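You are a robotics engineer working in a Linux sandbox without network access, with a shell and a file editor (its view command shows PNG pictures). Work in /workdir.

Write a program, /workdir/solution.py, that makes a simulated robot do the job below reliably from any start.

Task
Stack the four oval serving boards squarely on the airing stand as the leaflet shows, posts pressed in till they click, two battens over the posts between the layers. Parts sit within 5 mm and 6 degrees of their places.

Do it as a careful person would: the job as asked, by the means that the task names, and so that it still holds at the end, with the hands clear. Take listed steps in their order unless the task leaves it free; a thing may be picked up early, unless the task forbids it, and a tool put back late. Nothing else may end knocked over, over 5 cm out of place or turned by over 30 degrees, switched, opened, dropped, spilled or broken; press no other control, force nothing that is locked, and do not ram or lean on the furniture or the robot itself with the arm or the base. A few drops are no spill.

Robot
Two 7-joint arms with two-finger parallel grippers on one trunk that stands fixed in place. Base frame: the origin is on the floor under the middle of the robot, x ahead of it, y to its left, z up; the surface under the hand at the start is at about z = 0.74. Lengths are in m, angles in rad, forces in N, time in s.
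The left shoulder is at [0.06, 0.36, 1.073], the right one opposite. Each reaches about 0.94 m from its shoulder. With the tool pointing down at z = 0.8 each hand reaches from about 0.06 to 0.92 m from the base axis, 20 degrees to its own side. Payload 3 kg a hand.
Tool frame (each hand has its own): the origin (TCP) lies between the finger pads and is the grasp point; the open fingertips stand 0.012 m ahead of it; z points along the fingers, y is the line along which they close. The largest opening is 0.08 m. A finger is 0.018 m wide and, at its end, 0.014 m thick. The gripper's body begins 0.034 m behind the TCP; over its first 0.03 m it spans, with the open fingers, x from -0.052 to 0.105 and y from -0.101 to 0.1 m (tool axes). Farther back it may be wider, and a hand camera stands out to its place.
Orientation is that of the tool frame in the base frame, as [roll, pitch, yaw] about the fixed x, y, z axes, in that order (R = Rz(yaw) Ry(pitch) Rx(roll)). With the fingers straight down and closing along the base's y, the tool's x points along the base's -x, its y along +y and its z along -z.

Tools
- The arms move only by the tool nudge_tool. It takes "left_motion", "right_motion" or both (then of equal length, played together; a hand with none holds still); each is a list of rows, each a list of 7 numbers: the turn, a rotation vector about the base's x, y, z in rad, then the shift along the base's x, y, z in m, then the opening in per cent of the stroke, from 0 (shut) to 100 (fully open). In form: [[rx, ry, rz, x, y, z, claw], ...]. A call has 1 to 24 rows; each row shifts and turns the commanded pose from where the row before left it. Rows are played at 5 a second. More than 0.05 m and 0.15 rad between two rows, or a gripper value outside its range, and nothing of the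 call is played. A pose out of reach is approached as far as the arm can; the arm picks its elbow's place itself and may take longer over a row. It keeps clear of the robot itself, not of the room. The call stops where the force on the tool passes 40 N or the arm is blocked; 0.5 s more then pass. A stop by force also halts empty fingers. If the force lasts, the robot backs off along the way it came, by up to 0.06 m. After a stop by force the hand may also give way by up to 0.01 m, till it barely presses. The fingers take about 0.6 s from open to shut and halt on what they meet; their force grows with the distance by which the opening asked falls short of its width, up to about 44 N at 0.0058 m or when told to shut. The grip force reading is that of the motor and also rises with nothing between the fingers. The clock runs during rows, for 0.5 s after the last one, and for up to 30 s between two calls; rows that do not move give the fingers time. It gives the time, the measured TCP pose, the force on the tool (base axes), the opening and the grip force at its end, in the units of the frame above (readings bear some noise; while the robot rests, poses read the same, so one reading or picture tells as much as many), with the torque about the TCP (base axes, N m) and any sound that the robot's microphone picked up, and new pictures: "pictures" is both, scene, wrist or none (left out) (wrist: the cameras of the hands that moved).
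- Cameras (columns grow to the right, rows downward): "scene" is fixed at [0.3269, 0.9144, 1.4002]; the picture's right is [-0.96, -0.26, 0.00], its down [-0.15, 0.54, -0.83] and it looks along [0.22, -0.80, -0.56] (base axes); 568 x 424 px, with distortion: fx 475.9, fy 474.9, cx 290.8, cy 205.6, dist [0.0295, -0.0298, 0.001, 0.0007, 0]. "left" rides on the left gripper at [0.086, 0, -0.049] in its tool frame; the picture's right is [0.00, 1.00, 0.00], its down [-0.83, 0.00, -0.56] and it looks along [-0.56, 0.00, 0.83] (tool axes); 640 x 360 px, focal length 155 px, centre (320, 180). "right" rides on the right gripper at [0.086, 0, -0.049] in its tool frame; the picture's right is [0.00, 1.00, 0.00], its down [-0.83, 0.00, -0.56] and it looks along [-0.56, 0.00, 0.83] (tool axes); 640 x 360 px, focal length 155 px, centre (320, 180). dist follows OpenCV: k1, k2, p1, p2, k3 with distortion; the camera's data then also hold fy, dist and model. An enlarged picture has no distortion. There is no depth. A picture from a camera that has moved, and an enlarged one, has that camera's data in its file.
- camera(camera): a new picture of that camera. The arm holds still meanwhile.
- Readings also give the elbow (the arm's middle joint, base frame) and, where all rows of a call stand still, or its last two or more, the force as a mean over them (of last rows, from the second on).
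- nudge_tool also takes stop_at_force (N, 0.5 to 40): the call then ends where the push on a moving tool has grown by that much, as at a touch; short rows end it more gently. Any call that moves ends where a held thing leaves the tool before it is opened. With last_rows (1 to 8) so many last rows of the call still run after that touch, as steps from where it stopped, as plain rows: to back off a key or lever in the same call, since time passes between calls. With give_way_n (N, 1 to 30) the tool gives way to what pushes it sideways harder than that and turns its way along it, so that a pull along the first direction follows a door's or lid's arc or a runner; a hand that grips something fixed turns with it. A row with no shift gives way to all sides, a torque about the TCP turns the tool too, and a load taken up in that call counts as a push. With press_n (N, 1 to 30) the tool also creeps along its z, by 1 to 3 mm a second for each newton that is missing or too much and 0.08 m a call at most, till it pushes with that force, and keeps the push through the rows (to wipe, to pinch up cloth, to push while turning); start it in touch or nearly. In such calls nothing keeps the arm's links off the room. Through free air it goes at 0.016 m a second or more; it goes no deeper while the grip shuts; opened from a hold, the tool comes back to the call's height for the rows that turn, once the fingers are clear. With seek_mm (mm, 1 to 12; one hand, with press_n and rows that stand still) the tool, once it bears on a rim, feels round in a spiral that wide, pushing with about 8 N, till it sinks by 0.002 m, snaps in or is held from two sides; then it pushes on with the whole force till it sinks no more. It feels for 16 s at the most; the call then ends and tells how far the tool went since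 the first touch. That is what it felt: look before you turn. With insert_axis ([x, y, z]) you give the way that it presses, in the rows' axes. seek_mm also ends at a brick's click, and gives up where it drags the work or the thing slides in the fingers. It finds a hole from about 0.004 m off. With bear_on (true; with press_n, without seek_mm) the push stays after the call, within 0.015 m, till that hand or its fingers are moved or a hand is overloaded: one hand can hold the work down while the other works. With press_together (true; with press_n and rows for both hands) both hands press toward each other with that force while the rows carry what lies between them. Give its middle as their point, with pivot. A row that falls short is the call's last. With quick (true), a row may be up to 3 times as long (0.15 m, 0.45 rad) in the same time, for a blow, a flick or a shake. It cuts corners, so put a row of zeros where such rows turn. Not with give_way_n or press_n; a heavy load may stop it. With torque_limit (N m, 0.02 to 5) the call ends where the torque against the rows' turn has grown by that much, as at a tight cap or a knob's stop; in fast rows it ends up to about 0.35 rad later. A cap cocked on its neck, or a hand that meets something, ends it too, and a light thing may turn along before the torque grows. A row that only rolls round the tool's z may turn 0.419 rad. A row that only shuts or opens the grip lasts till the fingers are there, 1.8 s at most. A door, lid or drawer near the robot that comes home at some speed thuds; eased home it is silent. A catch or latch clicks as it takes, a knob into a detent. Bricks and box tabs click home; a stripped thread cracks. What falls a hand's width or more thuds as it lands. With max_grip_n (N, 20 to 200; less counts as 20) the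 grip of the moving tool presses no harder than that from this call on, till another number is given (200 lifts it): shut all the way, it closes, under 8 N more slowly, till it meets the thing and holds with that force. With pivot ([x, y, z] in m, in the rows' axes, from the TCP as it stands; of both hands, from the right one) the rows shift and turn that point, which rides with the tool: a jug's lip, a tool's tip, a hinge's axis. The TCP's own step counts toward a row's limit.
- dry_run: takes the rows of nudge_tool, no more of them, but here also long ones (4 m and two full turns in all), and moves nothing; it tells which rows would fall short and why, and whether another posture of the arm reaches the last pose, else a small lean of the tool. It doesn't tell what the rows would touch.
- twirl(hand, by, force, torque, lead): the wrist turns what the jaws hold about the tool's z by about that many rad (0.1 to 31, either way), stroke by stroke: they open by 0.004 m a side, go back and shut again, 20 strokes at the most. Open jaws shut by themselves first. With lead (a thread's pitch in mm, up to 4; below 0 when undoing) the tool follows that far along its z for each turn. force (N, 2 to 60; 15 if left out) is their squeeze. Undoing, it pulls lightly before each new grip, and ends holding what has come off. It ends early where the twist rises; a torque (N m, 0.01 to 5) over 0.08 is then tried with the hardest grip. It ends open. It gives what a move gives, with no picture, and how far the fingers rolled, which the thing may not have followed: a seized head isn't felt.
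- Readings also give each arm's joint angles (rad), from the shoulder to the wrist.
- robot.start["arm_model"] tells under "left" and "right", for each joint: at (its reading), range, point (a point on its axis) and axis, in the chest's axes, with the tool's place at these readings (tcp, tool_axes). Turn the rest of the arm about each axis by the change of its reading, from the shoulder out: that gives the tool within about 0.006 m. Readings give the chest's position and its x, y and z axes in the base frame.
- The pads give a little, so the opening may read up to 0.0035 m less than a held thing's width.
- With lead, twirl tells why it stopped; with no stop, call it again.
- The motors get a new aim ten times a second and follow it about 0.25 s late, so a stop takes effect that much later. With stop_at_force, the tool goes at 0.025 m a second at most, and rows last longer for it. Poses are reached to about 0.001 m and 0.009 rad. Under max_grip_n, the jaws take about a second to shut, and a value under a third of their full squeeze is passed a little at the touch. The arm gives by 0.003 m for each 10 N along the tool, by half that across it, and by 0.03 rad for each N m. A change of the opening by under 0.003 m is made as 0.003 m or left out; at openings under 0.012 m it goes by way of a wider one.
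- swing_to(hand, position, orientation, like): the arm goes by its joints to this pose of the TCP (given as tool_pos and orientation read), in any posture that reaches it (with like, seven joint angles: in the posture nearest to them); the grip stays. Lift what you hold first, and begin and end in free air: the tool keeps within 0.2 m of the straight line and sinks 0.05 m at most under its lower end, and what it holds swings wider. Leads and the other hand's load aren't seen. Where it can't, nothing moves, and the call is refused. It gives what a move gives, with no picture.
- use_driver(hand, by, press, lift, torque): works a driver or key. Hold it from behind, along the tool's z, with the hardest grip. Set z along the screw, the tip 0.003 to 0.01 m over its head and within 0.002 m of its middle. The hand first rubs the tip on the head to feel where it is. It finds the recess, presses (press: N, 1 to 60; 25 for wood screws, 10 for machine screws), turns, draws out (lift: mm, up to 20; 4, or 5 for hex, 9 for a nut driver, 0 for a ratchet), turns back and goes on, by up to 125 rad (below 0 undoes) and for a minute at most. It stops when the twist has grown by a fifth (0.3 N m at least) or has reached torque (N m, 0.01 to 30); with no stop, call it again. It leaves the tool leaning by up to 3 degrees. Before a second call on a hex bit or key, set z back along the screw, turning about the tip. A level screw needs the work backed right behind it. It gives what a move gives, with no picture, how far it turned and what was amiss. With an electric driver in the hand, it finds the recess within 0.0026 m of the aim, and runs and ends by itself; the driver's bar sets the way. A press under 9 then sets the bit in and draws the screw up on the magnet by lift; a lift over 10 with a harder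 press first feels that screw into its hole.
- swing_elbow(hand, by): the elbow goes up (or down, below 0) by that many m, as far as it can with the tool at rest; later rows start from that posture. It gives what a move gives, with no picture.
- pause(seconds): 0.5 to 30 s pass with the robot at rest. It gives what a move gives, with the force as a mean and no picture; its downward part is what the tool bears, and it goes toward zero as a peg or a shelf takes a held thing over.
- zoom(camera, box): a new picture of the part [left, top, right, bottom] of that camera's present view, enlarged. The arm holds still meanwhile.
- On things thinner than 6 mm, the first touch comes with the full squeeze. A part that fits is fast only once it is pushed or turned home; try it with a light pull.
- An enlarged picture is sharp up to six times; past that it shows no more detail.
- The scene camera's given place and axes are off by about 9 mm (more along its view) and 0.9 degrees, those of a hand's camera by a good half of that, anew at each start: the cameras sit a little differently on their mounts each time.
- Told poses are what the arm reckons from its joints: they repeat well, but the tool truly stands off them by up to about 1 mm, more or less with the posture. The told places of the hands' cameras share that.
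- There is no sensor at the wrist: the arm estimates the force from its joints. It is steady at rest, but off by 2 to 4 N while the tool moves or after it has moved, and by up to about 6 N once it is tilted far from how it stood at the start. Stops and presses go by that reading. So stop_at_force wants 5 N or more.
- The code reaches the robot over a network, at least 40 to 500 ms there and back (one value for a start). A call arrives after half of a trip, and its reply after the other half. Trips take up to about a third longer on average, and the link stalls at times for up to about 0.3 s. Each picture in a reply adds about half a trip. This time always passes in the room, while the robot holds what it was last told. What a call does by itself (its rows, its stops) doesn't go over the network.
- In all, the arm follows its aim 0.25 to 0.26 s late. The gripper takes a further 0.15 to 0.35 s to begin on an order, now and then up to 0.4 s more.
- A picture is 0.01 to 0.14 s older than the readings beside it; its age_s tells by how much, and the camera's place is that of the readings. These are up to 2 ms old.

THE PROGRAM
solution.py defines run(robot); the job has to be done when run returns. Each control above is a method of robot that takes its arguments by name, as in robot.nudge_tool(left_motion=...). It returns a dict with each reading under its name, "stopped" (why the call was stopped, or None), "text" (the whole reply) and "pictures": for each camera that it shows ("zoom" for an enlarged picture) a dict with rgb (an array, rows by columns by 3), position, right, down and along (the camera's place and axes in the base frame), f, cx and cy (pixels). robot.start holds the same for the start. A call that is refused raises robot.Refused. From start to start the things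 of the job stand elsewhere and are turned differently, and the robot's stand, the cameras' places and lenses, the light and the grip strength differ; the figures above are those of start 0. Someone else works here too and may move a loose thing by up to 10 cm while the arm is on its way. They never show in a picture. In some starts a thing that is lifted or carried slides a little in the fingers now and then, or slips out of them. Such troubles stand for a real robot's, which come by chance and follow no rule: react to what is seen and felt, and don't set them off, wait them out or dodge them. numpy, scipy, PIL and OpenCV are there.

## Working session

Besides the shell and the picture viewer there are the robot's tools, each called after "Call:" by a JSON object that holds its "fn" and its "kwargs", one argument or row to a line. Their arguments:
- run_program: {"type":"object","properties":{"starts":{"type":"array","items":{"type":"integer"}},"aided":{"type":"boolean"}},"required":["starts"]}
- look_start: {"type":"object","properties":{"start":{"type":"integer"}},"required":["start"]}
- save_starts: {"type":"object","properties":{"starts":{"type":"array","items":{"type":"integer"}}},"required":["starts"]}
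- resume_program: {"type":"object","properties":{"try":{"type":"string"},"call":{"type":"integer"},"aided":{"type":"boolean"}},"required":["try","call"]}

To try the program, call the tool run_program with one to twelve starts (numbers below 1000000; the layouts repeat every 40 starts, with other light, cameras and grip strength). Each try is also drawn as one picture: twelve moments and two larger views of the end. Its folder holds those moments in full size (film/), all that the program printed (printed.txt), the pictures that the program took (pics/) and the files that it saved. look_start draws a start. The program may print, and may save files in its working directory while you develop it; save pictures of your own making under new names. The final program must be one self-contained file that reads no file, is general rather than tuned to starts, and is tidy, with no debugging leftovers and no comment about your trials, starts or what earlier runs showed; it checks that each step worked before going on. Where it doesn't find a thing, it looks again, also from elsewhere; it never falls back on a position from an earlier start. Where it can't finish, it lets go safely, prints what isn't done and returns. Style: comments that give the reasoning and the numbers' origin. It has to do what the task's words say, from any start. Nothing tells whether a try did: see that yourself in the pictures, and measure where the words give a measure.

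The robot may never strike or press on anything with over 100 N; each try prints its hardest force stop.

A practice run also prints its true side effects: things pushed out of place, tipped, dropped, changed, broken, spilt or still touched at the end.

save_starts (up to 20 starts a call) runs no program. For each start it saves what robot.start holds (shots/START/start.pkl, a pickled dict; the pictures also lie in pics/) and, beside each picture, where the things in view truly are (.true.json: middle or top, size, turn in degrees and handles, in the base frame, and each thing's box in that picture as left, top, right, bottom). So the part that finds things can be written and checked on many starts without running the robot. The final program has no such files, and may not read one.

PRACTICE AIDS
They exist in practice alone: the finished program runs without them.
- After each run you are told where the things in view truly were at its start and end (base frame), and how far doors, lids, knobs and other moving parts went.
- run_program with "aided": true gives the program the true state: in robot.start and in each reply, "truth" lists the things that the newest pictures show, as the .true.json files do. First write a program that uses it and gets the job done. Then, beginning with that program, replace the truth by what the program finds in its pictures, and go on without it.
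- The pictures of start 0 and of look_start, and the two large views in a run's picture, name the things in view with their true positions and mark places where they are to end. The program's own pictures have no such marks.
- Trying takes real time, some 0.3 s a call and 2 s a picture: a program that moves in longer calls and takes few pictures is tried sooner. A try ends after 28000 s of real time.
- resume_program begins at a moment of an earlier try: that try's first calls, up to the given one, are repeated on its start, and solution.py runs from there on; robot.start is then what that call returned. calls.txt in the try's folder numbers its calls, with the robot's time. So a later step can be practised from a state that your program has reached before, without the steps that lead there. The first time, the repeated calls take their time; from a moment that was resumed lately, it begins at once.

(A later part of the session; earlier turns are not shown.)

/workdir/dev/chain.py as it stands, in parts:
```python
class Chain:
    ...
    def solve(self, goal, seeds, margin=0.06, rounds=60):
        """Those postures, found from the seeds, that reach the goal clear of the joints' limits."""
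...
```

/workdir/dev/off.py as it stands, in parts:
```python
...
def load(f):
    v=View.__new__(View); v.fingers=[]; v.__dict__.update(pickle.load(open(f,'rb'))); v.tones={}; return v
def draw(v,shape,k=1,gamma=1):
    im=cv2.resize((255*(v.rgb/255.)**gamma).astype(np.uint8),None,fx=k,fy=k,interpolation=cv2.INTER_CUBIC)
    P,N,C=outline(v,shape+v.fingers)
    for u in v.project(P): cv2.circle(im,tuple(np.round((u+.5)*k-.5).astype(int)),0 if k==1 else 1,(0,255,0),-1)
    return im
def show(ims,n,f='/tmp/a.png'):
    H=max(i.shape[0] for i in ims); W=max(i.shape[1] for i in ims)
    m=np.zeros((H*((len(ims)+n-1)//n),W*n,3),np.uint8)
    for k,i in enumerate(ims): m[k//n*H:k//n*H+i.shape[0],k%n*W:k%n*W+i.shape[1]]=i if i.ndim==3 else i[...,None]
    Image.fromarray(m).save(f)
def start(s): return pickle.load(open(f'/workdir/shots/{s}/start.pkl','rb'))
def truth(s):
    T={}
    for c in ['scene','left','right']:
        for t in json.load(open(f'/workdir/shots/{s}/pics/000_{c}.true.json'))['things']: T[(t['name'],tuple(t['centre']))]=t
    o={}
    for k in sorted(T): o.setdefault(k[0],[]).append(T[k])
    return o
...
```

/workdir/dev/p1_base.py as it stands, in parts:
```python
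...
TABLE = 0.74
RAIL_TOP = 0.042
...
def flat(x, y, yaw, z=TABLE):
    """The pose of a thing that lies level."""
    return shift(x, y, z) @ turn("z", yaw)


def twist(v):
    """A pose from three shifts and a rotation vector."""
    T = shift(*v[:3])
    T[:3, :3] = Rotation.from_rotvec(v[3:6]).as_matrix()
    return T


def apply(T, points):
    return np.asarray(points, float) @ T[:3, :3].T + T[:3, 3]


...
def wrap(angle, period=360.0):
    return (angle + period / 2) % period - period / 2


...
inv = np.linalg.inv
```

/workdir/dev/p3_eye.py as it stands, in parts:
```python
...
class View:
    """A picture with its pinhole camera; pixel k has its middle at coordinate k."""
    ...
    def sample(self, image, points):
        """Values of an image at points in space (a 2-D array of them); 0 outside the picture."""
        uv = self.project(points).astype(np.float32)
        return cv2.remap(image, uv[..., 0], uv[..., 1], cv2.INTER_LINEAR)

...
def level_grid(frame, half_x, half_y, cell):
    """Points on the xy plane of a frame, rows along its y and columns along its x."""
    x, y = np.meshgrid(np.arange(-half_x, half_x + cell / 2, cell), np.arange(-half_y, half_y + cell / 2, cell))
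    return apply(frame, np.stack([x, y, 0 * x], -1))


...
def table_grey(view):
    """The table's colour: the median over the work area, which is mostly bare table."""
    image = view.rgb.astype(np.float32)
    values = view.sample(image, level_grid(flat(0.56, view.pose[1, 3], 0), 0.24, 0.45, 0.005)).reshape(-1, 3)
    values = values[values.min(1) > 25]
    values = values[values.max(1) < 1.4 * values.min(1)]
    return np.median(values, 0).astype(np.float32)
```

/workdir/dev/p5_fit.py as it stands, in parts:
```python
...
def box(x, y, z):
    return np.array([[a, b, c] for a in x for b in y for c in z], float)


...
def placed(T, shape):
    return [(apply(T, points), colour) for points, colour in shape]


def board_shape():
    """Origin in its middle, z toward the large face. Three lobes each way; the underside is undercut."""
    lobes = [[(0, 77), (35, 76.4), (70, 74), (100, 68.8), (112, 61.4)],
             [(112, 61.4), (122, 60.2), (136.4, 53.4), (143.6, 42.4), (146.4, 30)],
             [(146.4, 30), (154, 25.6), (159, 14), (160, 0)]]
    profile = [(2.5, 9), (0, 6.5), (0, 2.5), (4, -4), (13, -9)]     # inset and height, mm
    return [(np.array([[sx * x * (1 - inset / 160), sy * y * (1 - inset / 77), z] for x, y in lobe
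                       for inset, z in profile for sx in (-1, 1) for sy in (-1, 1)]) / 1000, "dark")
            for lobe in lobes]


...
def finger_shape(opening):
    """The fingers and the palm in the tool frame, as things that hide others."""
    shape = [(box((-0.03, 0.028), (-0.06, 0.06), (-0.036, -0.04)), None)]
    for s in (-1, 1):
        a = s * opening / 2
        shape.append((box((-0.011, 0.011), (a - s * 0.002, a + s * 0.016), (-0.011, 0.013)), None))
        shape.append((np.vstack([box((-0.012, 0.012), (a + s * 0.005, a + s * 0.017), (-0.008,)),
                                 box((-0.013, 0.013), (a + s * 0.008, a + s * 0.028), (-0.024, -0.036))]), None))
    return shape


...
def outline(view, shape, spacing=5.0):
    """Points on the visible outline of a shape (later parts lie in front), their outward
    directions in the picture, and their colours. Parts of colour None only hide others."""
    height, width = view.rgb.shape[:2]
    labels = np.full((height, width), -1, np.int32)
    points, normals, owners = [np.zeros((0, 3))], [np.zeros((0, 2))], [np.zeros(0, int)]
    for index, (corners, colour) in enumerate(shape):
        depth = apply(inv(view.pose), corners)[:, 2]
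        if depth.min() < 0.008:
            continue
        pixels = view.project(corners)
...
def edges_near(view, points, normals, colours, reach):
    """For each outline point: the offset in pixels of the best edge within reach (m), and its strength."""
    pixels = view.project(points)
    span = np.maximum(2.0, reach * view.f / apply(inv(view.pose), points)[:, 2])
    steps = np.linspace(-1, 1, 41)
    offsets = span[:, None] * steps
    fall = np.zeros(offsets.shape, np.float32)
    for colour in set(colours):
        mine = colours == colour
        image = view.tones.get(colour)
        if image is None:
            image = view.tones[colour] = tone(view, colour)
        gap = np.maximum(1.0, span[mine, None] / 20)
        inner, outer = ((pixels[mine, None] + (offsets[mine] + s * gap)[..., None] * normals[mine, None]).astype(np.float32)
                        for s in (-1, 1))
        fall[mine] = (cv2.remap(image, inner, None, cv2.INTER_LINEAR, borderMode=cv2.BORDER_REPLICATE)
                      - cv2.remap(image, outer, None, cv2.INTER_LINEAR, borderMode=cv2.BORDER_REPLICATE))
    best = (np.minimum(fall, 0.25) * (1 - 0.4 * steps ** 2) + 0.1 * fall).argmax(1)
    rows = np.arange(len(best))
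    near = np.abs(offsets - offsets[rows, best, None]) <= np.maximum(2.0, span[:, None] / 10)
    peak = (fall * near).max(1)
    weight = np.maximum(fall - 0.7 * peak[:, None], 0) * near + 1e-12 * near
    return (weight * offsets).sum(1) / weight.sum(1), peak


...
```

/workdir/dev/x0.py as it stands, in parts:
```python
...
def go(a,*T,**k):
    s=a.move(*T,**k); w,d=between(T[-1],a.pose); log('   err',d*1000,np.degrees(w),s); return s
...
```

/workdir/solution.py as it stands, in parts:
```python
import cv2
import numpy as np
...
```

```bash
cd /workdir/runs/013_start0 && cut -c1-330 log.txt | grep -v "q \[.*\] $" | tail -40; grep press_n log.txt | cut -c1-200
```

```text
   err [-0.1 -0.4  0.2] [ 0.2056 -0.2866 -0.0907] None
   err [ 1.  -0.6 -0.7] [ 0.0343 -0.401   0.0914] None
   err [ 1.2 -1.3 -0.3] [-0.2254 -0.21    0.1007] None
   err [-0.6  2.2 -4.6] [ 0.1173 -0.1227 -0.0567] None
   err [-1.   1.7 -4.2] [ 0.1198 -0.2373 -0.0561] None
[('airing', [0.617, 0.043, 0.761], -89.0), ('oval s', [0.618, 0.045, 0.791], 91.0)]
   err [-0.2  0.8 -4.2] [ 0.116  -0.0894 -0.1863] None
   err [-1.8  4.9 -9.4] [0. 0. 0.] None
   err [-1.   4.4 -8.8] [ 0.4021 -0.0612 -0.0573] None
[('airing', [0.617, 0.043, 0.761], -89.0), ('oval s', [0.618, 0.045, 0.791], 91.0)]
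   err [-0.7  3.9 -7.5] [ 0.2307 -0.0874 -0.0718] None
   err [-1.2  1.7 -9.3] [ 0.2316 -0.1686 -0.0003] None
   err [-1.3  1.4 -7.7] [ 0.2316 -0.1686 -0.0003] None
[('airing', [0.617, 0.043, 0.761], -89.0), ('oval s', [0.618, 0.045, 0.791], 91.0)]
   err [-1.   0.8 -7.5] [ 0.2861  0.0279 -0.1861] None
   err [ -4.4  -1.8 -11.5] [ 0.1719  0.0024 -0.    ] None
   err [ -4.8  -1.4 -10.8] [ 0.1719  0.0024 -0.    ] None
[('airing', [0.617, 0.043, 0.761], -89.0), ('oval s', [0.618, 0.044, 0.791], 91.0)]
   err [-2.6 -1.2 -7.5] [ 0.1725 -0.0305  0.2721] None
   err [-1.9 -0.4 -7.7] [ 0.3    -0.147   0.7448] None
   err [-2.3 -0.3 -7.4] [ 0.3046 -0.2044  0.6301] None
[('airing', [0.617, 0.043, 0.761], -89.0), ('oval s', [0.618, 0.044, 0.791], 91.0)]
184.1 l 9 {'press_n': 8} p [0.6186, 0.0485, 0.8123] F [-0.1, -4.4, 7.0] T [0.15, 0.32, 0.17] op 0.0799 0.1 q [0.28, 0.66, 0.24, 1.85, -0.23, 0.65, -0.9] 
191.0 l 9 {'press_n': 15} p [0.6174, 0.0484, 0.8123] F [-1.0, -6.8, 15.9] T [0.29, 0.35, 0.15] op 0.0797 0.1 q [0.27, 0.66, 0.25, 1.86, -0.24, 0.66, -0.89] 
198.0 l 9 {'press_n': 15} p [0.6228, 0.0462, 0.8124] F [-3.9, 0.8, 14.7] T [0.06, 0.24, -0.02] op 0.0799 0.5 q [0.27, 0.67, 0.26, 1.83, -0.26, 0.67, -0.89] 
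205.0 l 9 {'press_n': 22} p [0.614, 0.0379, 0.8124] F [1.4, 7.9, 21.2] T [0.11, 0.61, 0.0] op 0.0796 0.0 q [0.27, 0.67, 0.26, 1.84, -0.27, 0.67, -0.86] 
212.0 l 9 {'press_n': 15} p [0.615, 0.0417, 0.8123] F [-2.7, 3.2, 16.3] T [0.2, 0.11, -0.18] op 0.0797 0.1 q [0.27, 0.66, 0.26, 1.85, -0.26, 0.66, -0.81] 
```

```bash
cd /workdir; cat > /tmp/t.py <<'EOF'
exec(open('/workdir/dev/off.py').read())
st=flat(.6158,.0437,-88.92)
m=np.array([0.00497,0.00149,0.00335,-0.00179,0.00225,0.00137])
SH=[(box((-.11,.11),(-.105,.105),(0,.02)),'blue')]+[(box((s*.07,s*.1),(-.105,.105),(.02,RAIL_TOP)),'blue') for s in(-1,1)]
ims=[]
for f in ['008_start0/cal1','008_start0/cal3','008_start0/cal5','008_start0/cal6','012_start0/dn0','009_start0/hold0']:
    v=load(f'/workdir/runs/{f}.pkl'); v.pose=v.told@twist(m)
    ims.append(draw(v,placed(st,SH),k=1,gamma=.7))
show([cv2.resize(i,None,fx=1.4,fy=1.4) for i in ims],2)
ims=[]
for s in (0,7,13,18,24,31,35,38):
    S=start(s); v=View(S['pictures']['right'],np.zeros(6),None); g=table_grey(v)
    G=level_grid(flat(.6,-.25,-90),.4,.42,.002)[::-1]
    im=np.clip(v.sample(v.rgb,G)/g*110,0,255).astype(np.uint8)
    for x in (.25,.3): cv2.line(im,(0,int((1.02-x)/.002)),(30,int((1.02-x)/.002)),(255,0,0))
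    ims.append(im)
show(ims,4,'/tmp/b.png')
EOF
python3 /tmp/t.py
```

```text
(no output)
```

View /tmp/a.png

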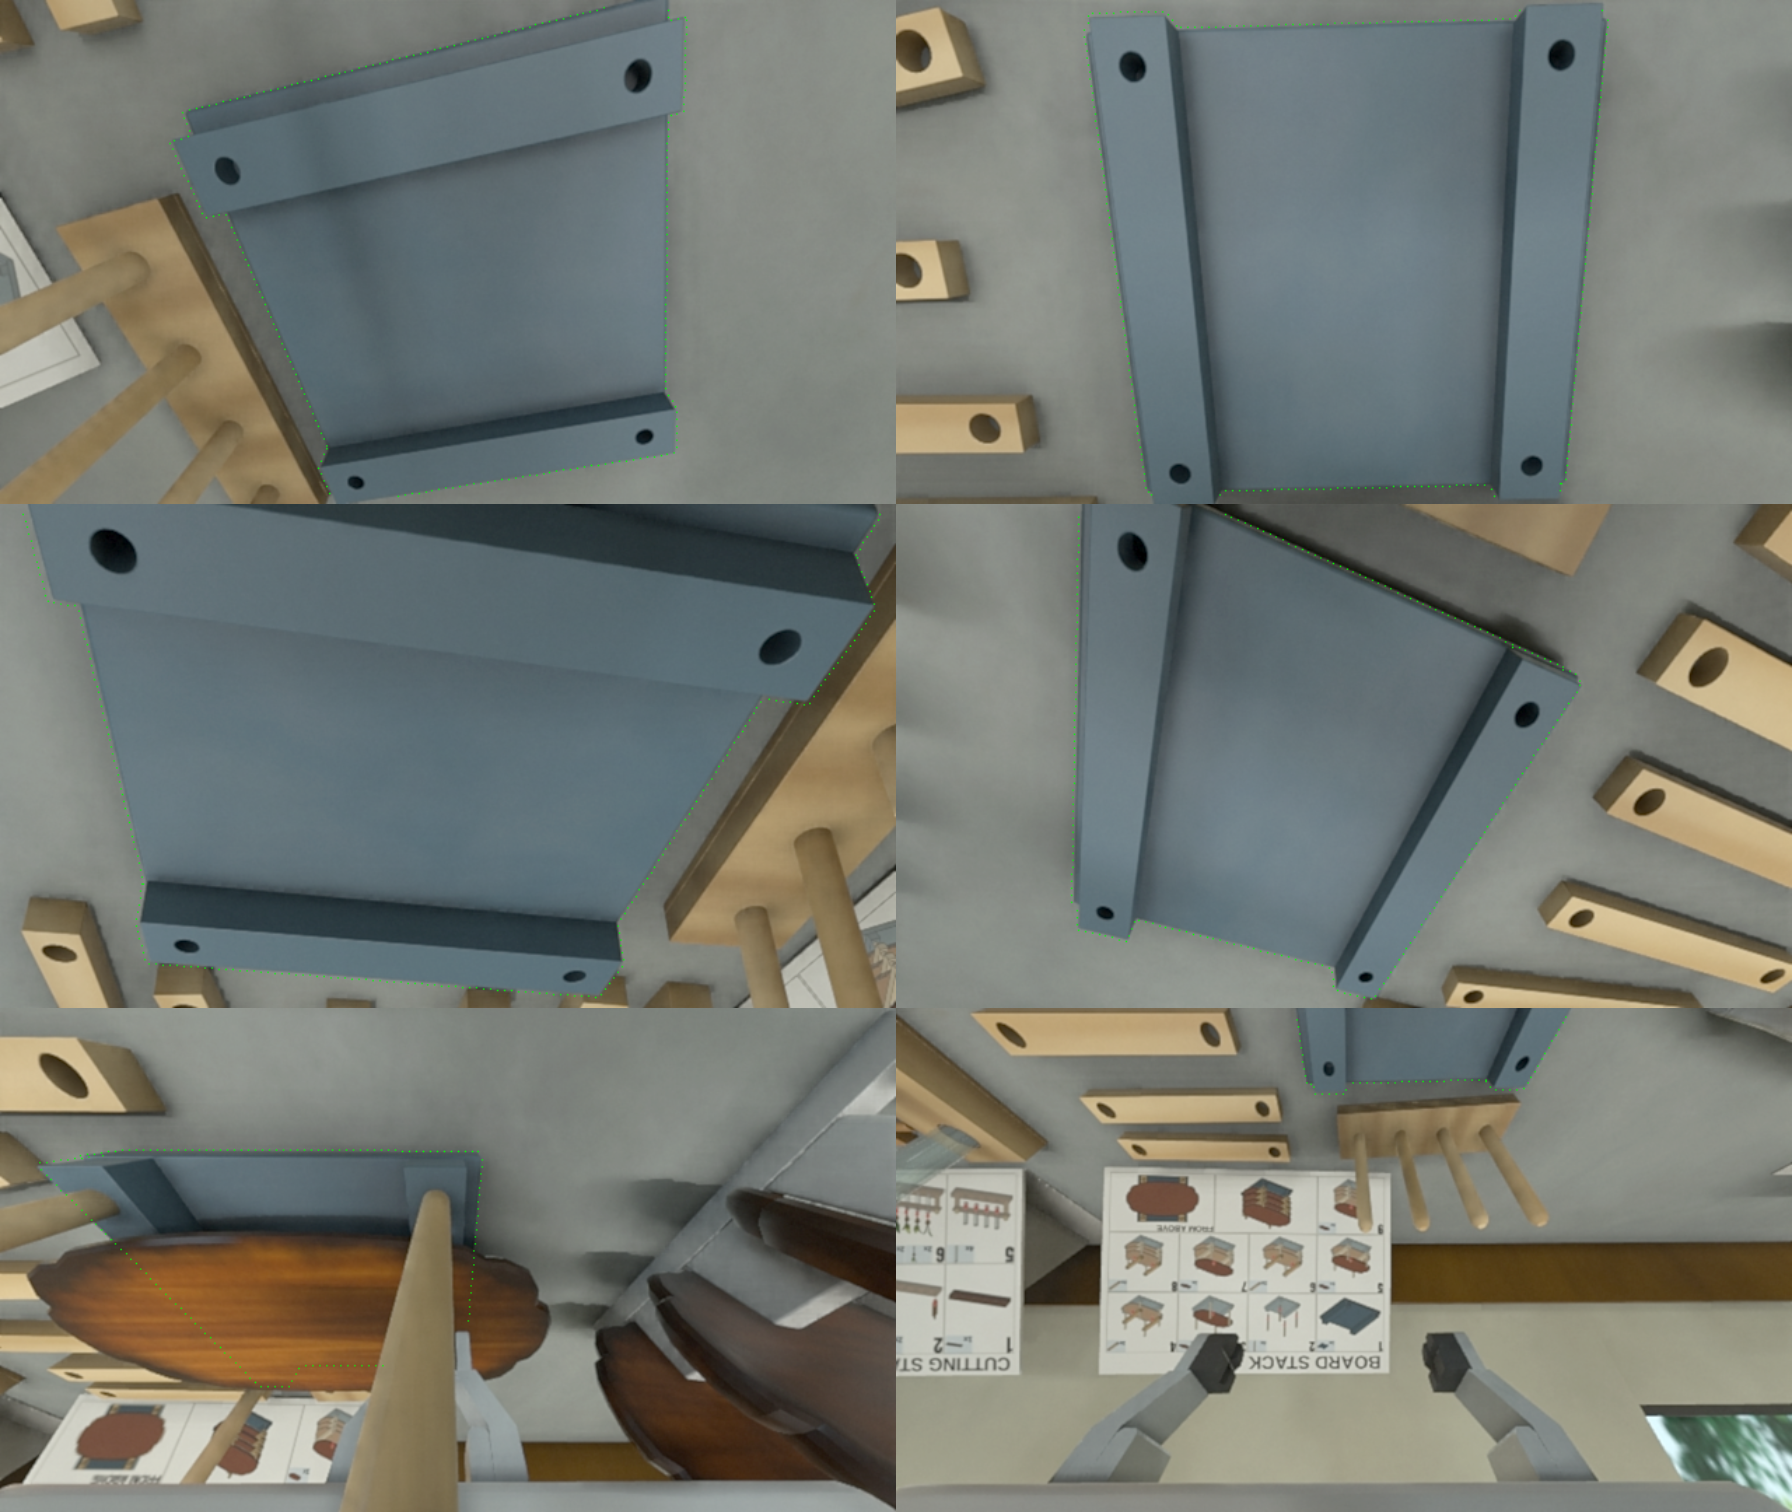

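View /tmp/b.png

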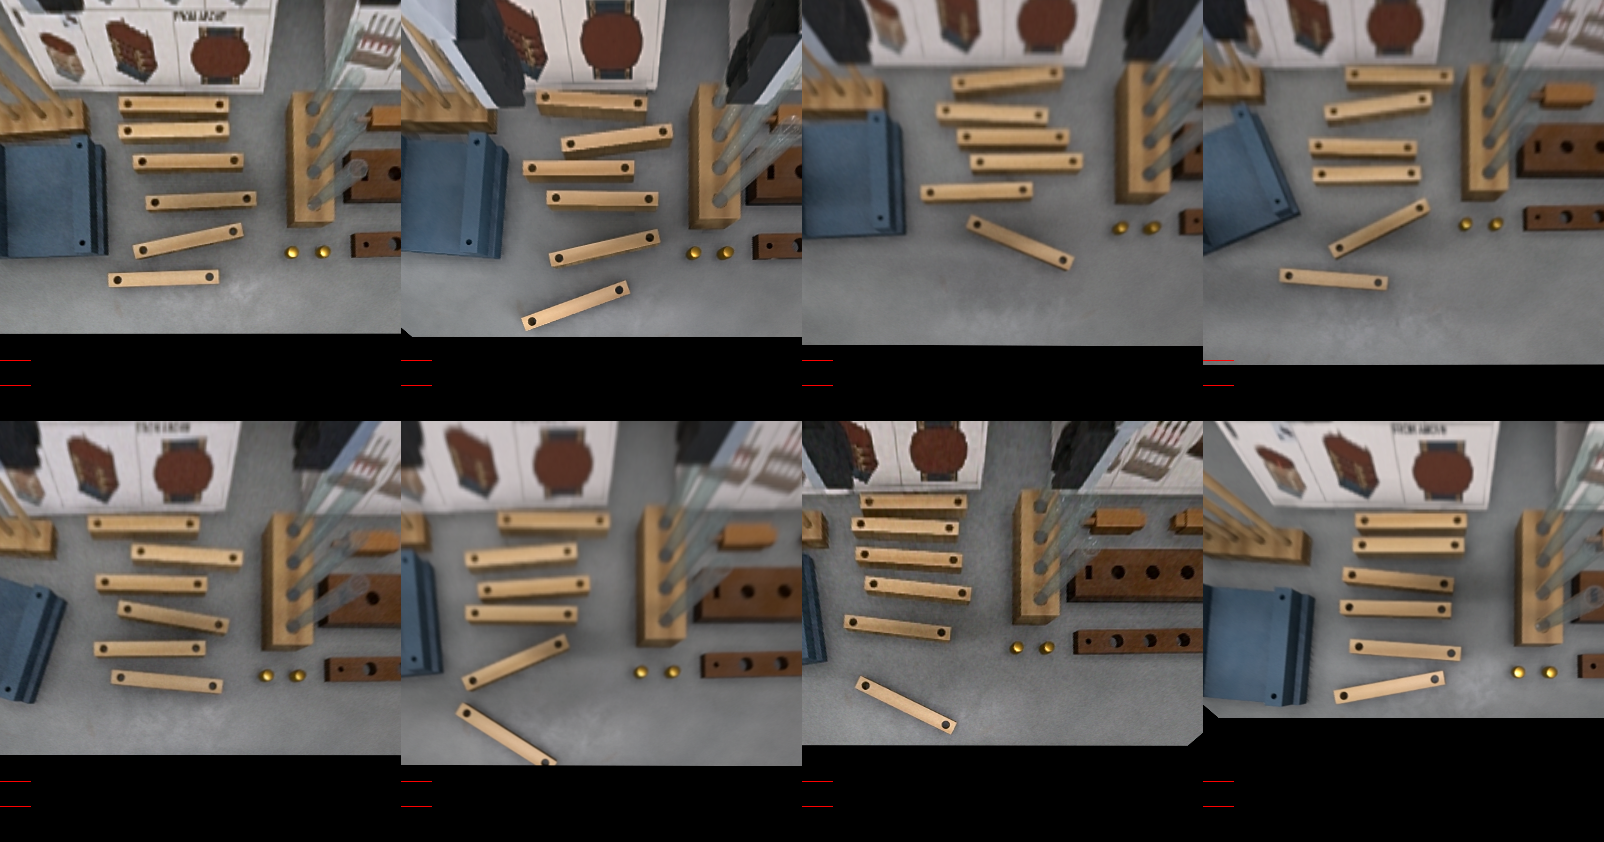

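```bash
cd /workdir && cat > /tmp/t.py <<'EOF'
exec(open('/workdir/dev/off.py').read())
v=load('/workdir/runs/009_start0/hold0.pkl')
P=np.array([[x,-.25,TABLE] for x in np.arange(.78,.87,.003)])[None]
print(np.c_[P[0,:,0],v.sample(v.balanced,P)[0]])
v=load('/workdir/runs/011_start0/pre.pkl')
P=np.array([[x,.45,TABLE] for x in np.arange(.15,.35,.01)])[None]
print(np.c_[P[0,:,0],v.sample(v.balanced,P)[0]].T)
print(start(0)['arm_model']['right']['range'])
for s in range(0,40,3):
    S=start(s); print(s,S['left_tool_pos'],np.round(np.degrees(S['left_orientation'])),S['right_tool_pos'],np.round(np.degrees(S['right_orientation'])))
EOF
python3 /tmp/t.py
```

```text
[[0.78   0.6258 0.5775 0.53  ]
 [0.783  0.6441 0.5402 0.4289]
 [0.786  0.6812 0.5516 0.3875]
 [0.789  0.7356 0.5777 0.3609]
 [0.792  1.2642 1.0218 0.7326]
 [0.795  1.727  1.4109 1.0576]
 [0.798  1.7412 1.4075 1.023 ]
 [0.801  1.7128 1.3694 0.9771]
 [0.804  1.6728 1.3243 0.9264]
 [0.807  1.6534 1.2957 0.8904]
 [0.81   1.6309 1.2634 0.8481]
 [0.813  1.6124 1.2432 0.8305]
 [0.816  1.583  1.2381 0.873 ]
 [0.819  1.3512 1.0976 0.8342]
 [0.822  0.9604 0.8275 0.6996]
 [0.825  0.7429 0.7008 0.6611]
 [0.828  0.6964 0.6894 0.6767]
 [0.831  0.727  0.7204 0.7072]
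 [0.834  0.9169 0.8974 0.8751]
 [0.837  1.208  1.1627 1.1407]
 [0.84   1.3272 1.2712 1.2439]
 [0.843  1.3546 1.2922 1.2606]
 [0.846  1.4626 1.3916 1.3606]
 [0.849  1.5548 1.4851 1.4468]
 [0.852  1.5892 1.5212 1.478 ]
 [0.855  1.6361 1.5629 1.5211]
 [0.858  1.6851 1.6114 1.5688]
 [0.861  1.7064 1.6361 1.5962]
 [0.864  1.7119 1.6468 1.6104]
 [0.867  1.7337 1.6678 1.6355]]
[[0.15   0.16   0.17   0.18   0.19   0.2    0.21   0.22   0.23   0.24   0.25   0.26   0.27   0.28   0.29   0.3    0.31   0.32   0.33   0.34  ]
 [0.5387 0.2529 0.179  0.1714 0.1611 0.1393 0.2488 1.29   1.2839 1.2653 1.2522 1.2337 1.2286 1.225  1.2234 1.2399 1.2762 1.2745 1.2772 1.2859]
 [0.553  0.2714 0.1922 0.1858 0.1747 0.1497 0.2824 1.3437 1.3435 1.3169 1.308  1.2846 1.2717 1.2715 1.264  1.2772 1.3041 1.3067 1.3048 1.3114]
 [0.6075 0.2963 0.2153 0.209  0.1936 0.1682 0.2802 1.3785 1.3713 1.3417 1.3311 1.3079 1.2966 1.2928 1.2863 1.2955 1.3187 1.3132 1.3075 1.3097]]
[[-2.86234, 2.86234], [-1.72788, 1.72788], [-2.86234, 2.86234], [0.10472, 3.03687], [-2.86234, 2.86234], [-0.57596, 3.12414], [-3.64774, 2.07694]]
0 [0.5157, 0.1816, 1.0843] [-180.    0.  180.] [0.5453, -0.2864, 1.0851] [-180.    0. -180.]
3 [0.6013, 0.2269, 1.02] [-180.    0. -180.] [0.5883, -0.2254, 1.0399] [-180.    0.  180.]
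6 [0.5743, 0.2955, 1.0255] [-180.    0.  180.] [0.5928, -0.2098, 1.0964] [180.   0. 180.]
9 [0.4841, 0.1746, 1.0031] [-180.    0.  180.] [0.598, -0.2599, 1.0713] [180.  -0. 180.]
12 [0.6269, 0.2207, 1.0141] [180.  -0. 180.] [0.5197, -0.278, 1.0654] [ 180.    0. -180.]
15 [0.6652, 0.1848, 1.0612] [-180.    0.  180.] [0.5359, -0.2215, 1.0413] [-180.    0. -180.]
18 [0.5032, 0.1627, 1.0156] [-180.    0.  180.] [0.4866, -0.1974, 1.0974] [ 180.    0. -180.]
21 [0.573, 0.2278, 1.0353] [-180.    0. -180.] [0.5095, -0.217, 1.0796] [ 180.    0. -180.]
24 [0.57, 0.2491, 1.0062] [-180.   -0. -180.] [0.5349, -0.1857, 1.0517] [ 180.    0. -180.]
27 [0.4526, 0.2419, 1.0266] [-180.   -0.  180.] [0.6146, -0.3098, 1.0148] [-180.    0.  180.]
30 [0.4922, 0.1744, 1.0082] [-180.    0.  180.] [0.5292, -0.2461, 1.0537] [180.   0. 180.]
33 [0.6226, 0.3093, 1.0769] [ 180.    0. -180.] [0.511, -0.1843, 1.0074] [180.   0. 180.]
36 [0.5848, 0.232, 1.0439] [ 180.    0. -180.] [0.5047, -0.329, 1.0437] [ 180.    0. -180.]
39 [0.5559, 0.3002, 1.0224] [180.   0. 180.] [0.5983, -0.1712, 1.0194] [180.   0. 180.]
```

```bash
cd /workdir && cat > /tmp/t.py <<'EOF'
exec(open('/workdir/dev/off.py').read())
G=[]
for s in range(40):
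    T=truth(s); B=[flat(*b['centre'][:2],wrap(b['yaw'],180)+90,.75) for b in T['spacer batten']]
    row=[]
    for k in range(5):
        g=[]
        for off in (-.045,.045):
            P=apply(inv(B[k+1])@B[k],[[off+d,-.013,0] for d in (-.014,.014)])
            g.append(min(np.hypot(max(abs(p[0])-.104,0),abs(p[1])-.013) for p in P))
        row.append(g)
    G.append(row)
G=np.array(G)*1000
print(np.sort(G[:,:,0].ravel())[:30].round(0)); print(np.sort(G.max(2).ravel())[:20].round(0)); print(G[:,:,0].min(0))
EOF
python3 /tmp/t.py
```

```text
[14. 17. 17. 17. 17. 18. 18. 18. 19. 20. 20. 20. 20. 20. 20. 20. 20. 20. 21. 21. 21. 21. 21. 21. 22. 22. 22. 22. 22. 22.]
[18. 18. 19. 19. 19. 20. 20. 20. 20. 20. 20. 20. 20. 21. 21. 22. 22. 22. 23. 23.]
[27.4152 16.9723 17.543  13.8272 16.9488]
```

```bash
cd /workdir && mkdir -p dev/old && cp dev/p*.py dev/old/ && cat > dev/p1_base.py <<'EOF'
"""Stack four serving boards on the airing stand: four posts, then boards with two battens between.

The left hand presses the posts in and lays the boards; either hand threads the battens. Things are
found in the hand cameras' pictures by fitting their known shapes, and looked at again just before
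they are touched, since they may have been moved or may have slid in the fingers.
"""
import cv2
import numpy as np
from scipy.optimize import least_squares
from scipy.spatial.transform import Rotation

# ----------------------------------------------------------------------------
# Sizes of the kit in metres, measured in calibrated close-up pictures.
# Stand frame: origin on the table under its middle, x along the boards, y along the rails.
# ----------------------------------------------------------------------------
TABLE = 0.74
RAIL_TOP = 0.042
HOLE_X, HOLE_Y = 0.085, 0.0865
CORNERS = np.array([[-1, 1], [1, 1], [-1, -1], [1, -1]]) * [HOLE_X, HOLE_Y]
SOCKET_D, BATTEN_HOLE_D = 0.0108, 0.0158
POST_R, POST_LEN, PEG_LEN = 0.007, 0.159, 0.015
POST_FOOT = TABLE + 0.007                               # the end of a post's peg in the holder
POST_TOP = TABLE + RAIL_TOP - PEG_LEN + POST_LEN        # the top of a post that has clicked home
BATTEN = np.array([0.208, 0.026, 0.020])
BOARD = np.array([0.320, 0.154, 0.018])
RACK_MIDDLE = TABLE + 0.092                             # the middle of a board on edge in the rack
RACK_PITCH = 0.058
LAYERS = 4
UP = np.array([0.0, 0.0, 1.0])


def level(layer):
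    """Height above the table of the underside of a layer's board (the lowest is layer 0)."""
    return RAIL_TOP + layer * (BOARD[2] + BATTEN[2])


class Trouble(Exception):
    """A step could not be done."""


# ----------------------------------------------------------------------------
# Poses: 4 x 4 matrices. Angles given to these helpers are in degrees.
# ----------------------------------------------------------------------------
inv = np.linalg.inv
norm = np.linalg.norm


def shift(x=0.0, y=0.0, z=0.0):
    T = np.eye(4)
    T[:3, 3] = x, y, z
    return T


def turn(axis, degrees):
    T = np.eye(4)
    T[:3, :3] = Rotation.from_euler(axis, degrees, degrees=True).as_matrix()
    return T


def flat(x, y, yaw, z=TABLE):
    """The pose of a thing that lies level."""
    return shift(x, y, z) @ turn("z", yaw)


def twist(v):
    """A pose from three shifts and a rotation vector."""
    T = shift(*v[:3])
    T[:3, :3] = Rotation.from_rotvec(v[3:6]).as_matrix()
    return T


def apply(T, points):
    return np.asarray(points, float) @ T[:3, :3].T + T[:3, 3]


def direction(v):
    return np.degrees(np.arctan2(v[1], v[0]))


def wrap(angle, period=360.0):
    return (angle + period / 2) % period - period / 2


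def between(A, B):
    """Rotation vector and shift, in base axes, that lead from pose A to pose B."""
    return Rotation.from_matrix(B[:3, :3] @ A[:3, :3].T).as_rotvec(), B[:3, 3] - A[:3, 3]


def apart(A, B):
    return norm(B[:3, 3] - A[:3, 3])


def at_height(T, z):
    return shift(z=z - T[2, 3]) @ T


def hand_down(point, heading=0.0, lean=0.0):
    """Fingers down. At heading 0 the camera is on the robot's side and the jaws close along y.
    A positive lean (about the closing line) lowers the camera and points the fingers away from it."""
    return shift(*point) @ turn("z", heading) @ np.diag([-1.0, 1, -1, 1]) @ turn("y", -lean)


def heading_of(T):
    return direction(T[:2, 1]) - 90


def box(x, y, z):
    return np.array([[a, b, c] for a in x for b in y for c in z], float)


def around(point, radius, below=0.0, above=0.0):
    return np.asarray(point) + box((-radius, radius), (-radius, radius), (-below, above))
EOF
cat > dev/p2_arm.py <<'EOF'


# ----------------------------------------------------------------------------
# The arms
# ----------------------------------------------------------------------------
STROKE = 0.08
CRUISE = 0.99       # an empty hand, or one with a batten, passes 4 cm over the posts
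HIGH = 1.09         # a post or a board hangs 0.14 m under the grasp point


class Arm:
    """One arm with its gripper. Rows are relative to the commanded pose, so that is tracked as aim."""

    def __init__(self, robot, side, readings):
        self.robot, self.side, self.readings = robot, side, readings
        self.sign = 1 if side == "left" else -1
        self.shoulder = np.array([0.06, 0.36 * self.sign, 1.073])
        self.aim = self.pose
        self.gap = min(self.opening, STROKE)
        self.heard = ""

    @property
    def pose(self):
        T = shift(*self.readings[self.side + "_tool_pos"])
        T[:3, :3] = Rotation.from_euler("xyz", self.readings[self.side + "_orientation"]).as_matrix()
        return T

    @property
    def opening(self):
        return self.readings[self.side + "_opening"]

    def holds(self, width):
        """The pads give, so the opening may read up to 3.5 mm under a held thing's width."""
        return width - 0.004 < self.opening < width + 0.003

    # What the arm can reach

    def bearing(self, point):
        return direction(np.asarray(point)[:2] - self.shoulder[:2])

    def slack(self, T):
        """How far the arm is from being stretched. From the arm's model: the last joint lies 0.21 m
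        behind the grasp point and 0.088 m beside the wrist, which gets 0.719 m from the shoulder."""
        way = T[:3, 3] - 0.21 * T[:3, 2] - self.shoulder
        along = way @ T[:3, 2]
        return 0.719 - np.hypot(along, norm(way - along * T[:3, 2]) - 0.088)

    def roll(self, T):
        """About the last joint's angle for a hand that points down; it runs from -209 to 119 degrees."""
        return wrap(self.sign * (heading_of(T) - self.bearing(T[:3, 3])) + 45) - 45

    def can_take(self, *poses):
        return all(self.slack(T) > 0.004 and -196 < self.roll(T) < 108 for T in poses)

    def within_reach(self, T):
        """The pose, drawn level toward the shoulder if it is too far."""
        inward = np.append(self.shoulder[:2] - T[:2, 3], 0)
        for _ in range(60):
            if self.slack(T) < 0.004:
                T = shift(*0.004 * inward / norm(inward)) @ T
        return T

    # Moving

    def play(self, rows, **options):
        reply = self.robot.nudge_tool(**{self.side + "_motion": rows}, **options)
        self.readings.update(reply)
        self.heard += " ".join(line for line in reply["text"].splitlines() if line.startswith("heard"))
        return reply

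    def rows(self, goals, step, gaps=None):
        """Rows along straight lines through the goals; a row turns 3 rad for each metre it may go."""
        rows, last, gap = [], self.aim, self.gap
        for k, goal in enumerate(goals):
            spin, way = between(last, goal)
            count = int(max(1, np.ceil(max(norm(way), norm(spin) / 3) / step)))
            new_gap = gap if gaps is None else gaps[k]
            for width in np.linspace(gap, new_gap, count + 1)[1:]:
                rows.append([float(v) for v in (*spin / count, *way / count, np.clip(100 * width / STROKE, 0, 100))])
            last, gap = goal, new_gap
        return rows

    def run(self, goals, step, gaps=None, **options):
        """Go through the goals; tells whether the arm got to the end."""
        rows = self.rows(goals, step, gaps)
        for first in range(0, len(rows), 24):
            part = rows[first:first + 24]
            reply = self.play(part, **options)
            self.gap = part[-1][6] * STROKE / 100
            if reply["stopped"] or "out of reach" in reply["text"]:
                self.aim = self.pose
                return False
        self.aim = goals[-1]
        return True

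    def move(self, *goals, step=0.04, gaps=None):
        """A move through free air. The arm settles within 3 mm of its aim; more means that the aim has
        been reset by a stop, and the rest is made up."""
        for _ in range(3):
            if not self.run(goals, step, gaps):
                raise Trouble(f"the {self.side} arm was stopped on its way")
            spin, way = between(self.pose, self.aim)
            if norm(way) < 0.0035 and norm(spin) < 0.02:
                return
            goals, gaps, self.aim = goals[-1:], None, self.pose

    def feel(self, goal, force=7, step=0.002):
        """Move slowly till something is in the way; returns the distance left. The force reading
        wanders by 2 to 4 N in motion, so a stop counts only when a fresh start gains nothing."""
        left = apart(self.pose, goal)
        while not self.run([goal], step, stop_at_force=force):
            before, left = left, apart(self.pose, goal)
            if left < 0.002 or before - left < 0.002:
                return left
        return 0.0

    def trim(self, local, target):
        """Bring a point of the tool frame over a target. The joints move in steps of about 1 mm at
        the tool, so the corrections are damped and half a millimetre has to do."""
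        for gain in (1.0, 0.7, 0.5, 0.4):
            miss = target - apply(self.pose, local)
            if norm(miss[:2]) < 0.0005 and abs(miss[2]) < 0.0012:
                return
            self.move(shift(*gain * miss) @ self.aim)

    def grip(self, gap):
        self.gap = gap
        self.play([[0.0] * 6 + [100 * gap / STROKE]] * 2)

    def route(self, goal, height):
        """Waypoints up to a height and across to over the goal, the hand turning the way its joint allows."""
        first, last = (self.within_reach(at_height(T, max(height, T[2, 3]))) for T in (self.aim, goal))
        by = self.sign * (self.roll(last) - self.roll(first)) + self.bearing(last[:3, 3]) - self.bearing(first[:3, 3])
        if abs(by) < 120:
            return [first, last]
        middle = turn("z", by / 2) @ first
        middle[:3, 3] = (first[:3, 3] + last[:3, 3]) / 2
        return [first, self.within_reach(middle), last]

    def travel(self, goal, height=CRUISE, gap=None, step=0.045):
        way = self.route(goal, height) + [goal]
        self.move(*way, step=step, gaps=None if gap is None else [self.gap] + [gap] * (len(way) - 1))

    def park(self):
        """Near its own shoulder, clear of all that the other arm does."""
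        goal = hand_down([0.38, 0.48 * self.sign, 1.12])
        if apart(self.aim, goal) > 0.01:
            self.travel(goal, HIGH)


def hand_points(gap):
    """Points on the outside of the hand, in the tool frame, as far as it comes near things."""
    fingers = [box((-0.009, 0, 0.009), s * (gap / 2 + np.array(y)), z) for s in (-1, 1)
               for y, z in (((0, 0.014), (0.012, -0.011)), ((0.026,), (-0.025,)))]
    body = box((-0.03, 0, 0.029), np.linspace(-0.1, 0.1, 21), (-0.034, -0.06, -0.09))
    lump = box((-0.04, -0.052), (-0.0175, 0, 0.0175), (-0.046, -0.086))
    stalk = [box((x,), (-0.008, 0, 0.008), (z,)) for x, z in np.linspace((0.03, -0.09), (0.094, -0.048), 17)]
    camera = [box((x,), (-0.016, 0, 0.016), (z,)) for x, z in ((0.094, -0.048), (0.103, -0.06), (0.112, -0.073))]
    wrist = [ring(r, z) for r, z in ((0.045, -0.107), (0.048, -0.15), (0.065, -0.2), (0.065, -0.26))]
    return np.vstack([*fingers, body, lump, *stalk, *camera, *wrist])


def ring(radius, z):
    angles = np.linspace(0, 2 * np.pi, 24, endpoint=False)
    return np.column_stack([radius * np.cos(angles), radius * np.sin(angles), np.full(24, z)])


def clearance(points, obstacles):
    """The least distance from points to obstacles: (level pose, half length, half width, top)."""
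    least = 1.0
    for pose, half_x, half_y, top in obstacles:
        beyond = np.column_stack([np.abs(apply(inv(pose), points)[:, :2]) - [half_x, half_y], points[:, 2] - top])
        least = min(least, (norm(np.maximum(beyond, 0), axis=1) + np.minimum(beyond.max(1), 0)).min())
    return least
EOF
cat > dev/p3_eye.py <<'EOF'


# ----------------------------------------------------------------------------
# The hand cameras
# ----------------------------------------------------------------------------
def camera_pose(picture):
    T = shift(*picture["position"])
    T[:3, :3] = Rotation.from_matrix(np.column_stack([picture[k] for k in ("right", "down", "along")])).as_matrix()
    return T


class View:
    """A picture with its pinhole camera; pixel k has its middle at coordinate k."""

    def __init__(self, picture, eye):
        self.rgb = np.asarray(picture["rgb"])
        self.f = picture["f"]
        self.centre = np.array([picture["cx"], picture["cy"]]) - 0.5
        self.told = camera_pose(picture)
        self.pose = self.told @ twist(eye.mount_error)
        self.tool = self.told @ inv(eye.mount)
        self.fingers = placed(self.tool, finger_shape(eye.arm.opening))
        self.grey = eye.grey

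    def project(self, points):
        local = (np.asarray(points, float) - self.pose[:3, 3]) @ self.pose[:3, :3]
        return self.centre + self.f * local[..., :2] / np.maximum(local[..., 2:], 1e-3)

    def depth(self, points):
        return (points - self.pose[:3, 3]) @ self.pose[:3, 2]

    def sample(self, image, points, outside=0):
        """Values of an image at points in space (a 2-D array of them)."""
        return cv2.remap(image, self.project(points).astype(np.float32), None, cv2.INTER_LINEAR, borderValue=outside)

    @cached_property
    def balanced(self):
        """The picture in units of the table's grey, which takes out brightness and colour cast."""
        return cv2.GaussianBlur(self.rgb.astype(np.float32), (0, 0), 0.7) / self.grey

    @cached_property
    def tones(self):
        """For each colour of the kit an image that is higher on it than on what lies round it."""
        r, g, b = cv2.split(self.balanced)
        return {"pale": r + 0.5 * g - 1.5 * b, "blue": 2.5 * (b - r), "dark": 0.6 * r - g - 0.6 * b}


def level_grid(frame, half_x, half_y, cell):
    """Points on the xy plane of a frame, rows along its y and columns along its x."""
    x, y = np.meshgrid(np.arange(-half_x, half_x + cell / 2, cell), np.arange(-half_y, half_y + cell / 2, cell))
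    return apply(frame, np.stack([x, y, 0 * x], -1))


class Eye:
    """The camera of one hand, with what has been learnt about its mount and its colours."""

    def __init__(self, arm, picture):
        self.arm = arm
        self.mount = inv(arm.pose) @ camera_pose(picture)
        self.mount_error = np.zeros(6)
        self.grey = np.ones(3, np.float32)
        self.f, self.centre = picture["f"], np.array([picture["cx"], picture["cy"]])
        self.size = np.array(np.shape(picture["rgb"])[1::-1])

    def look(self, points=None):
        """A picture; enlarged on the given points, if any."""
        robot, side = self.arm.robot, self.arm.side
        if points is not None:
            local = apply(inv(self.arm.pose @ self.mount @ twist(self.mount_error)), np.reshape(points, (-1, 3)))
            pixels = np.clip(self.centre + self.f * local[:, :2] / np.maximum(local[:, 2:], 0.01), 0, self.size)
            low, high = pixels.min(0), pixels.max(0)
            part = max(((high - low) / self.size).max(), 1 / 6)      # six times is the sharpest
            if part < 0.9:
                corner = np.clip((low + high - part * self.size) / 2, 0, (1 - part) * self.size)
                area = [float(v) for v in (*corner, *(corner + part * self.size - 1e-6))]
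                return View(robot.zoom(camera=side, box=area)["pictures"]["zoom"], self)
        return View(robot.camera(camera=side)["pictures"][side], self)

    def aimed(self, target, heading, lean, distance):
        """The hand's pose that has the target 15 degrees above the picture's middle, clear of the
        fingers. The camera looks 34 degrees off the fingers, so a lean of -19 looks straight down."""
        T = hand_down([0, 0, 0], heading, lean)
        camera = T @ self.mount @ turn("x", 15)
        return shift(*(target - camera[:3, 3] - distance * camera[:3, 2])) @ T

    def go_over(self, target, height):
        """Bring the camera over a target, looking straight down, with whatever heading reaches best."""
        poses = [self.aimed(target, self.arm.bearing(target) + self.arm.sign * by, -19, height) for by in (70, 0, -70, -150)]
        self.arm.travel(self.arm.within_reach(next((T for T in poses if self.arm.can_take(T)), poses[-1])))

    def learn_grey(self, view):
        """The table's colour is the median of the near-neutral colours on the work area."""
        area = level_grid(flat(0.56, view.pose[1, 3], 0), 0.24, 0.4, 0.005)
        values = view.sample(view.rgb.astype(np.float32), area).reshape(-1, 3)
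        values = values[(values.min(1) > 20) & (values.max(1) < 1.4 * values.min(1))]
        if len(values):
            self.grey = view.grey = np.median(values, 0).astype(np.float32)

    def calibrate(self, target):
        """Learn how the camera sits on its mount (it is off by about 5 mm and 0.5 degrees): holes
        near the target have to come out at the same places when seen from all sides."""
        sightings = []
        for by, lean in ((80, 0), (80, 30), (0, 30), (0, 5), (-80, 0), (-80, 30)):
            pose = self.aimed(target, self.arm.bearing(target) + self.arm.sign * by, lean, 0.28 + lean / 500)
            if self.arm.can_take(pose):
                self.arm.travel(pose)
                view = self.look(around(target, 0.11))
                holes = [h for kind in (SOCKET, BATTEN_HOLE) for h in round_holes(view, *kind) if norm(h - target) < 0.17]
                if len(holes) > 2:
                    sightings.append((view, np.array(holes)))
        if len(sightings) < 4:
            raise Trouble(f"the {self.arm.side} camera sees too few holes to be calibrated on")
        self.mount_error = fit_mount(sightings, self.mount_error)


def fit_mount(sightings, start):
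    """The mount error that makes the holes of any two views agree (to 0.4 mm, as the arm's poses do)."""
    rays = [(holes - view.pose[:3, 3]) @ view.pose[:3, :3] for view, holes in sightings]

    def places(error):
        found = []
        for (view, holes), local in zip(sightings, rays):
            pose = view.told @ twist(error)
            way = local @ pose[:3, :3].T
            found.append((pose[:3, 3] + way * (holes[:, 2:] - pose[2, 3]) / way[:, 2:])[:, :2])
        return np.vstack(found)

    error, spread = start, np.array([0.004] * 3 + [0.007] * 3)
    for near, loss in ((0.025, "soft_l1"), (0.004, "cauchy")):
        xy = places(error)
        a, b = np.nonzero(np.triu(norm(xy[:, None] - xy, axis=2) < near, 1))

        def misfits(p):
            xy = places(p)
            return np.r_[(xy[a] - xy[b]).ravel() / 0.001, p / spread]

        error = least_squares(misfits, error, loss=loss, x_scale=1e-3).x
    return error
EOF
sed -i 's/^import cv2$/from functools import cached_property\n\nimport cv2/' dev/p1_base.py
cat > dev/p4_fit.py <<'EOF'


# ----------------------------------------------------------------------------
# Shapes, as lists of (convex point set, colour), and fitting their outlines to pictures
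# ----------------------------------------------------------------------------
def placed(T, shape):
    return [(apply(T, points), colour) for points, colour in shape]


def hiders(shape):
    return [(points, None) for points, _ in shape]


def board_shape():
    """Origin in its middle, z toward the large face. Three lobes each way; the underside is undercut."""
    lobes = [[(0, 77), (35, 76.4), (70, 74), (100, 68.8), (112, 61.4)],
             [(112, 61.4), (122, 60.2), (136.4, 53.4), (143.6, 42.4), (146.4, 30)],
             [(146.4, 30), (154, 25.6), (159, 14), (160, 0)]]
    profile = [(2, 9), (0, 7), (0, 2.5), (4, -4), (11, -9)]     # inset and height, mm
    return [(np.array([[sx * x * (1 - inset / 160), sy * y * (1 - inset / 77), z] for x, y in lobe
                       for inset, z in profile for sx in (-1, 1) for sy in (-1, 1)]) / 1000, "dark")
            for lobe in lobes]


def post_shape(start):
    """The part of a post from this far above the end of its peg, where its origin is."""
    return [(np.vstack([ring(POST_R, start), ring(POST_R, POST_LEN - 0.01), ring(0.0035, POST_LEN)]), "pale")]


POST_SHAPE = [(np.vstack([ring(0.005, 0), ring(0.005, PEG_LEN)]), "pale")] + post_shape(PEG_LEN)
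BOARD_SHAPE = board_shape()
BATTEN_SHAPE = [(box(*np.outer(BATTEN, (-0.5, 0.5))), "pale")]
STAND_SHAPE = [(box((-0.11, 0.11), (-0.105, 0.105), (0, 0.02)), "blue"),
               (box((-0.1, -0.07), (-0.105, 0.105), (0.02, RAIL_TOP)), "blue"),
               (box((0.07, 0.1), (-0.105, 0.105), (0.02, RAIL_TOP)), "blue")]


def finger_shape(opening):
    """The fingers and the palm in the tool frame, as things that hide others."""
    shape = [(box((-0.03, 0.028), (-0.1, 0.1), (-0.036, -0.04)), None)]
    for s in (-1, 1):
        a = s * opening / 2
        shape.append((box((-0.011, 0.011), (a - s * 0.002, a + s * 0.016), (-0.011, 0.013)), None))
        shape.append((np.vstack([box((-0.012, 0.012), (a + s * 0.005, a + s * 0.017), (-0.008,)),
                                 box((-0.013, 0.013), (a + s * 0.008, a + s * 0.028), (-0.024, -0.036))]), None))
    return shape


def outline(view, shape, spacing=5.0):
    """Points on the visible outline of a shape (later parts lie in front), their outward
    directions in the picture, and their colours. Parts of colour None only hide others."""
    height, width = view.rgb.shape[:2]
    labels = np.full((height, width), -1, np.int32)
    points, normals, owners = [np.zeros((0, 3))], [np.zeros((0, 2))], [np.zeros(0, int)]
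    for index, (corners, colour) in enumerate(shape):
        corners = corners[view.depth(corners) > 0.008]
        if len(corners) < 4:
            continue
        pixels, depth = view.project(corners), view.depth(corners)
        hull = cv2.convexHull(pixels.astype(np.float32), returnPoints=False)[:, 0]
        cv2.fillConvexPoly(labels, np.round(pixels[hull] * 8).astype(np.int32), index, shift=3)
        if colour is None:
            continue
        a, b = hull, np.roll(hull, -1)
        sides = pixels[b] - pixels[a]
        ends = np.cumsum(norm(sides, axis=1))
        along = np.arange(spacing / 2, ends[-1], spacing)
        k = np.searchsorted(ends, along)
        length = norm(sides[k], axis=1)
        part = 1 - (ends[k] - along) / length
        part = part * depth[a[k]] / (part * depth[a[k]] + (1 - part) * depth[b[k]])     # undo the perspective
        points.append(corners[a[k]] + part[:, None] * (corners[b[k]] - corners[a[k]]))
        normals.append(sides[k][:, ::-1] * [1, -1] / length[:, None])
        owners.append(np.full(len(k), index))
    points, normals, owners = np.vstack(points), np.vstack(normals), np.concatenate(owners)
    pixels = view.project(points)
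    inside = np.all((pixels > 5) & (pixels < [width - 6, height - 6]), axis=1)
    points, normals, owners, pixels = points[inside], normals[inside], owners[inside], pixels[inside]
    colours = np.array([str(colour) for _, colour in shape] + [""])
    inner, outer = (labels[tuple(np.round(pixels + d * normals).astype(int).T[::-1])] for d in (-2, 2.5))
    seen = (colours[inner] == colours[owners]) & (colours[outer] != colours[owners]) & (outer < owners)
    return points[seen], normals[seen], colours[owners[seen]]


def tone_falls(view, pixels, across, colours):
    """How far the tone of each row's colour falls from pixels - across to pixels + across."""
    fall = np.zeros(pixels.shape[:2], np.float32)
    for colour in set(colours):
        mine = colours == colour
        inner, outer = (cv2.remap(view.tones[colour], (pixels[mine] + s * across[mine, None]).astype(np.float32), None,
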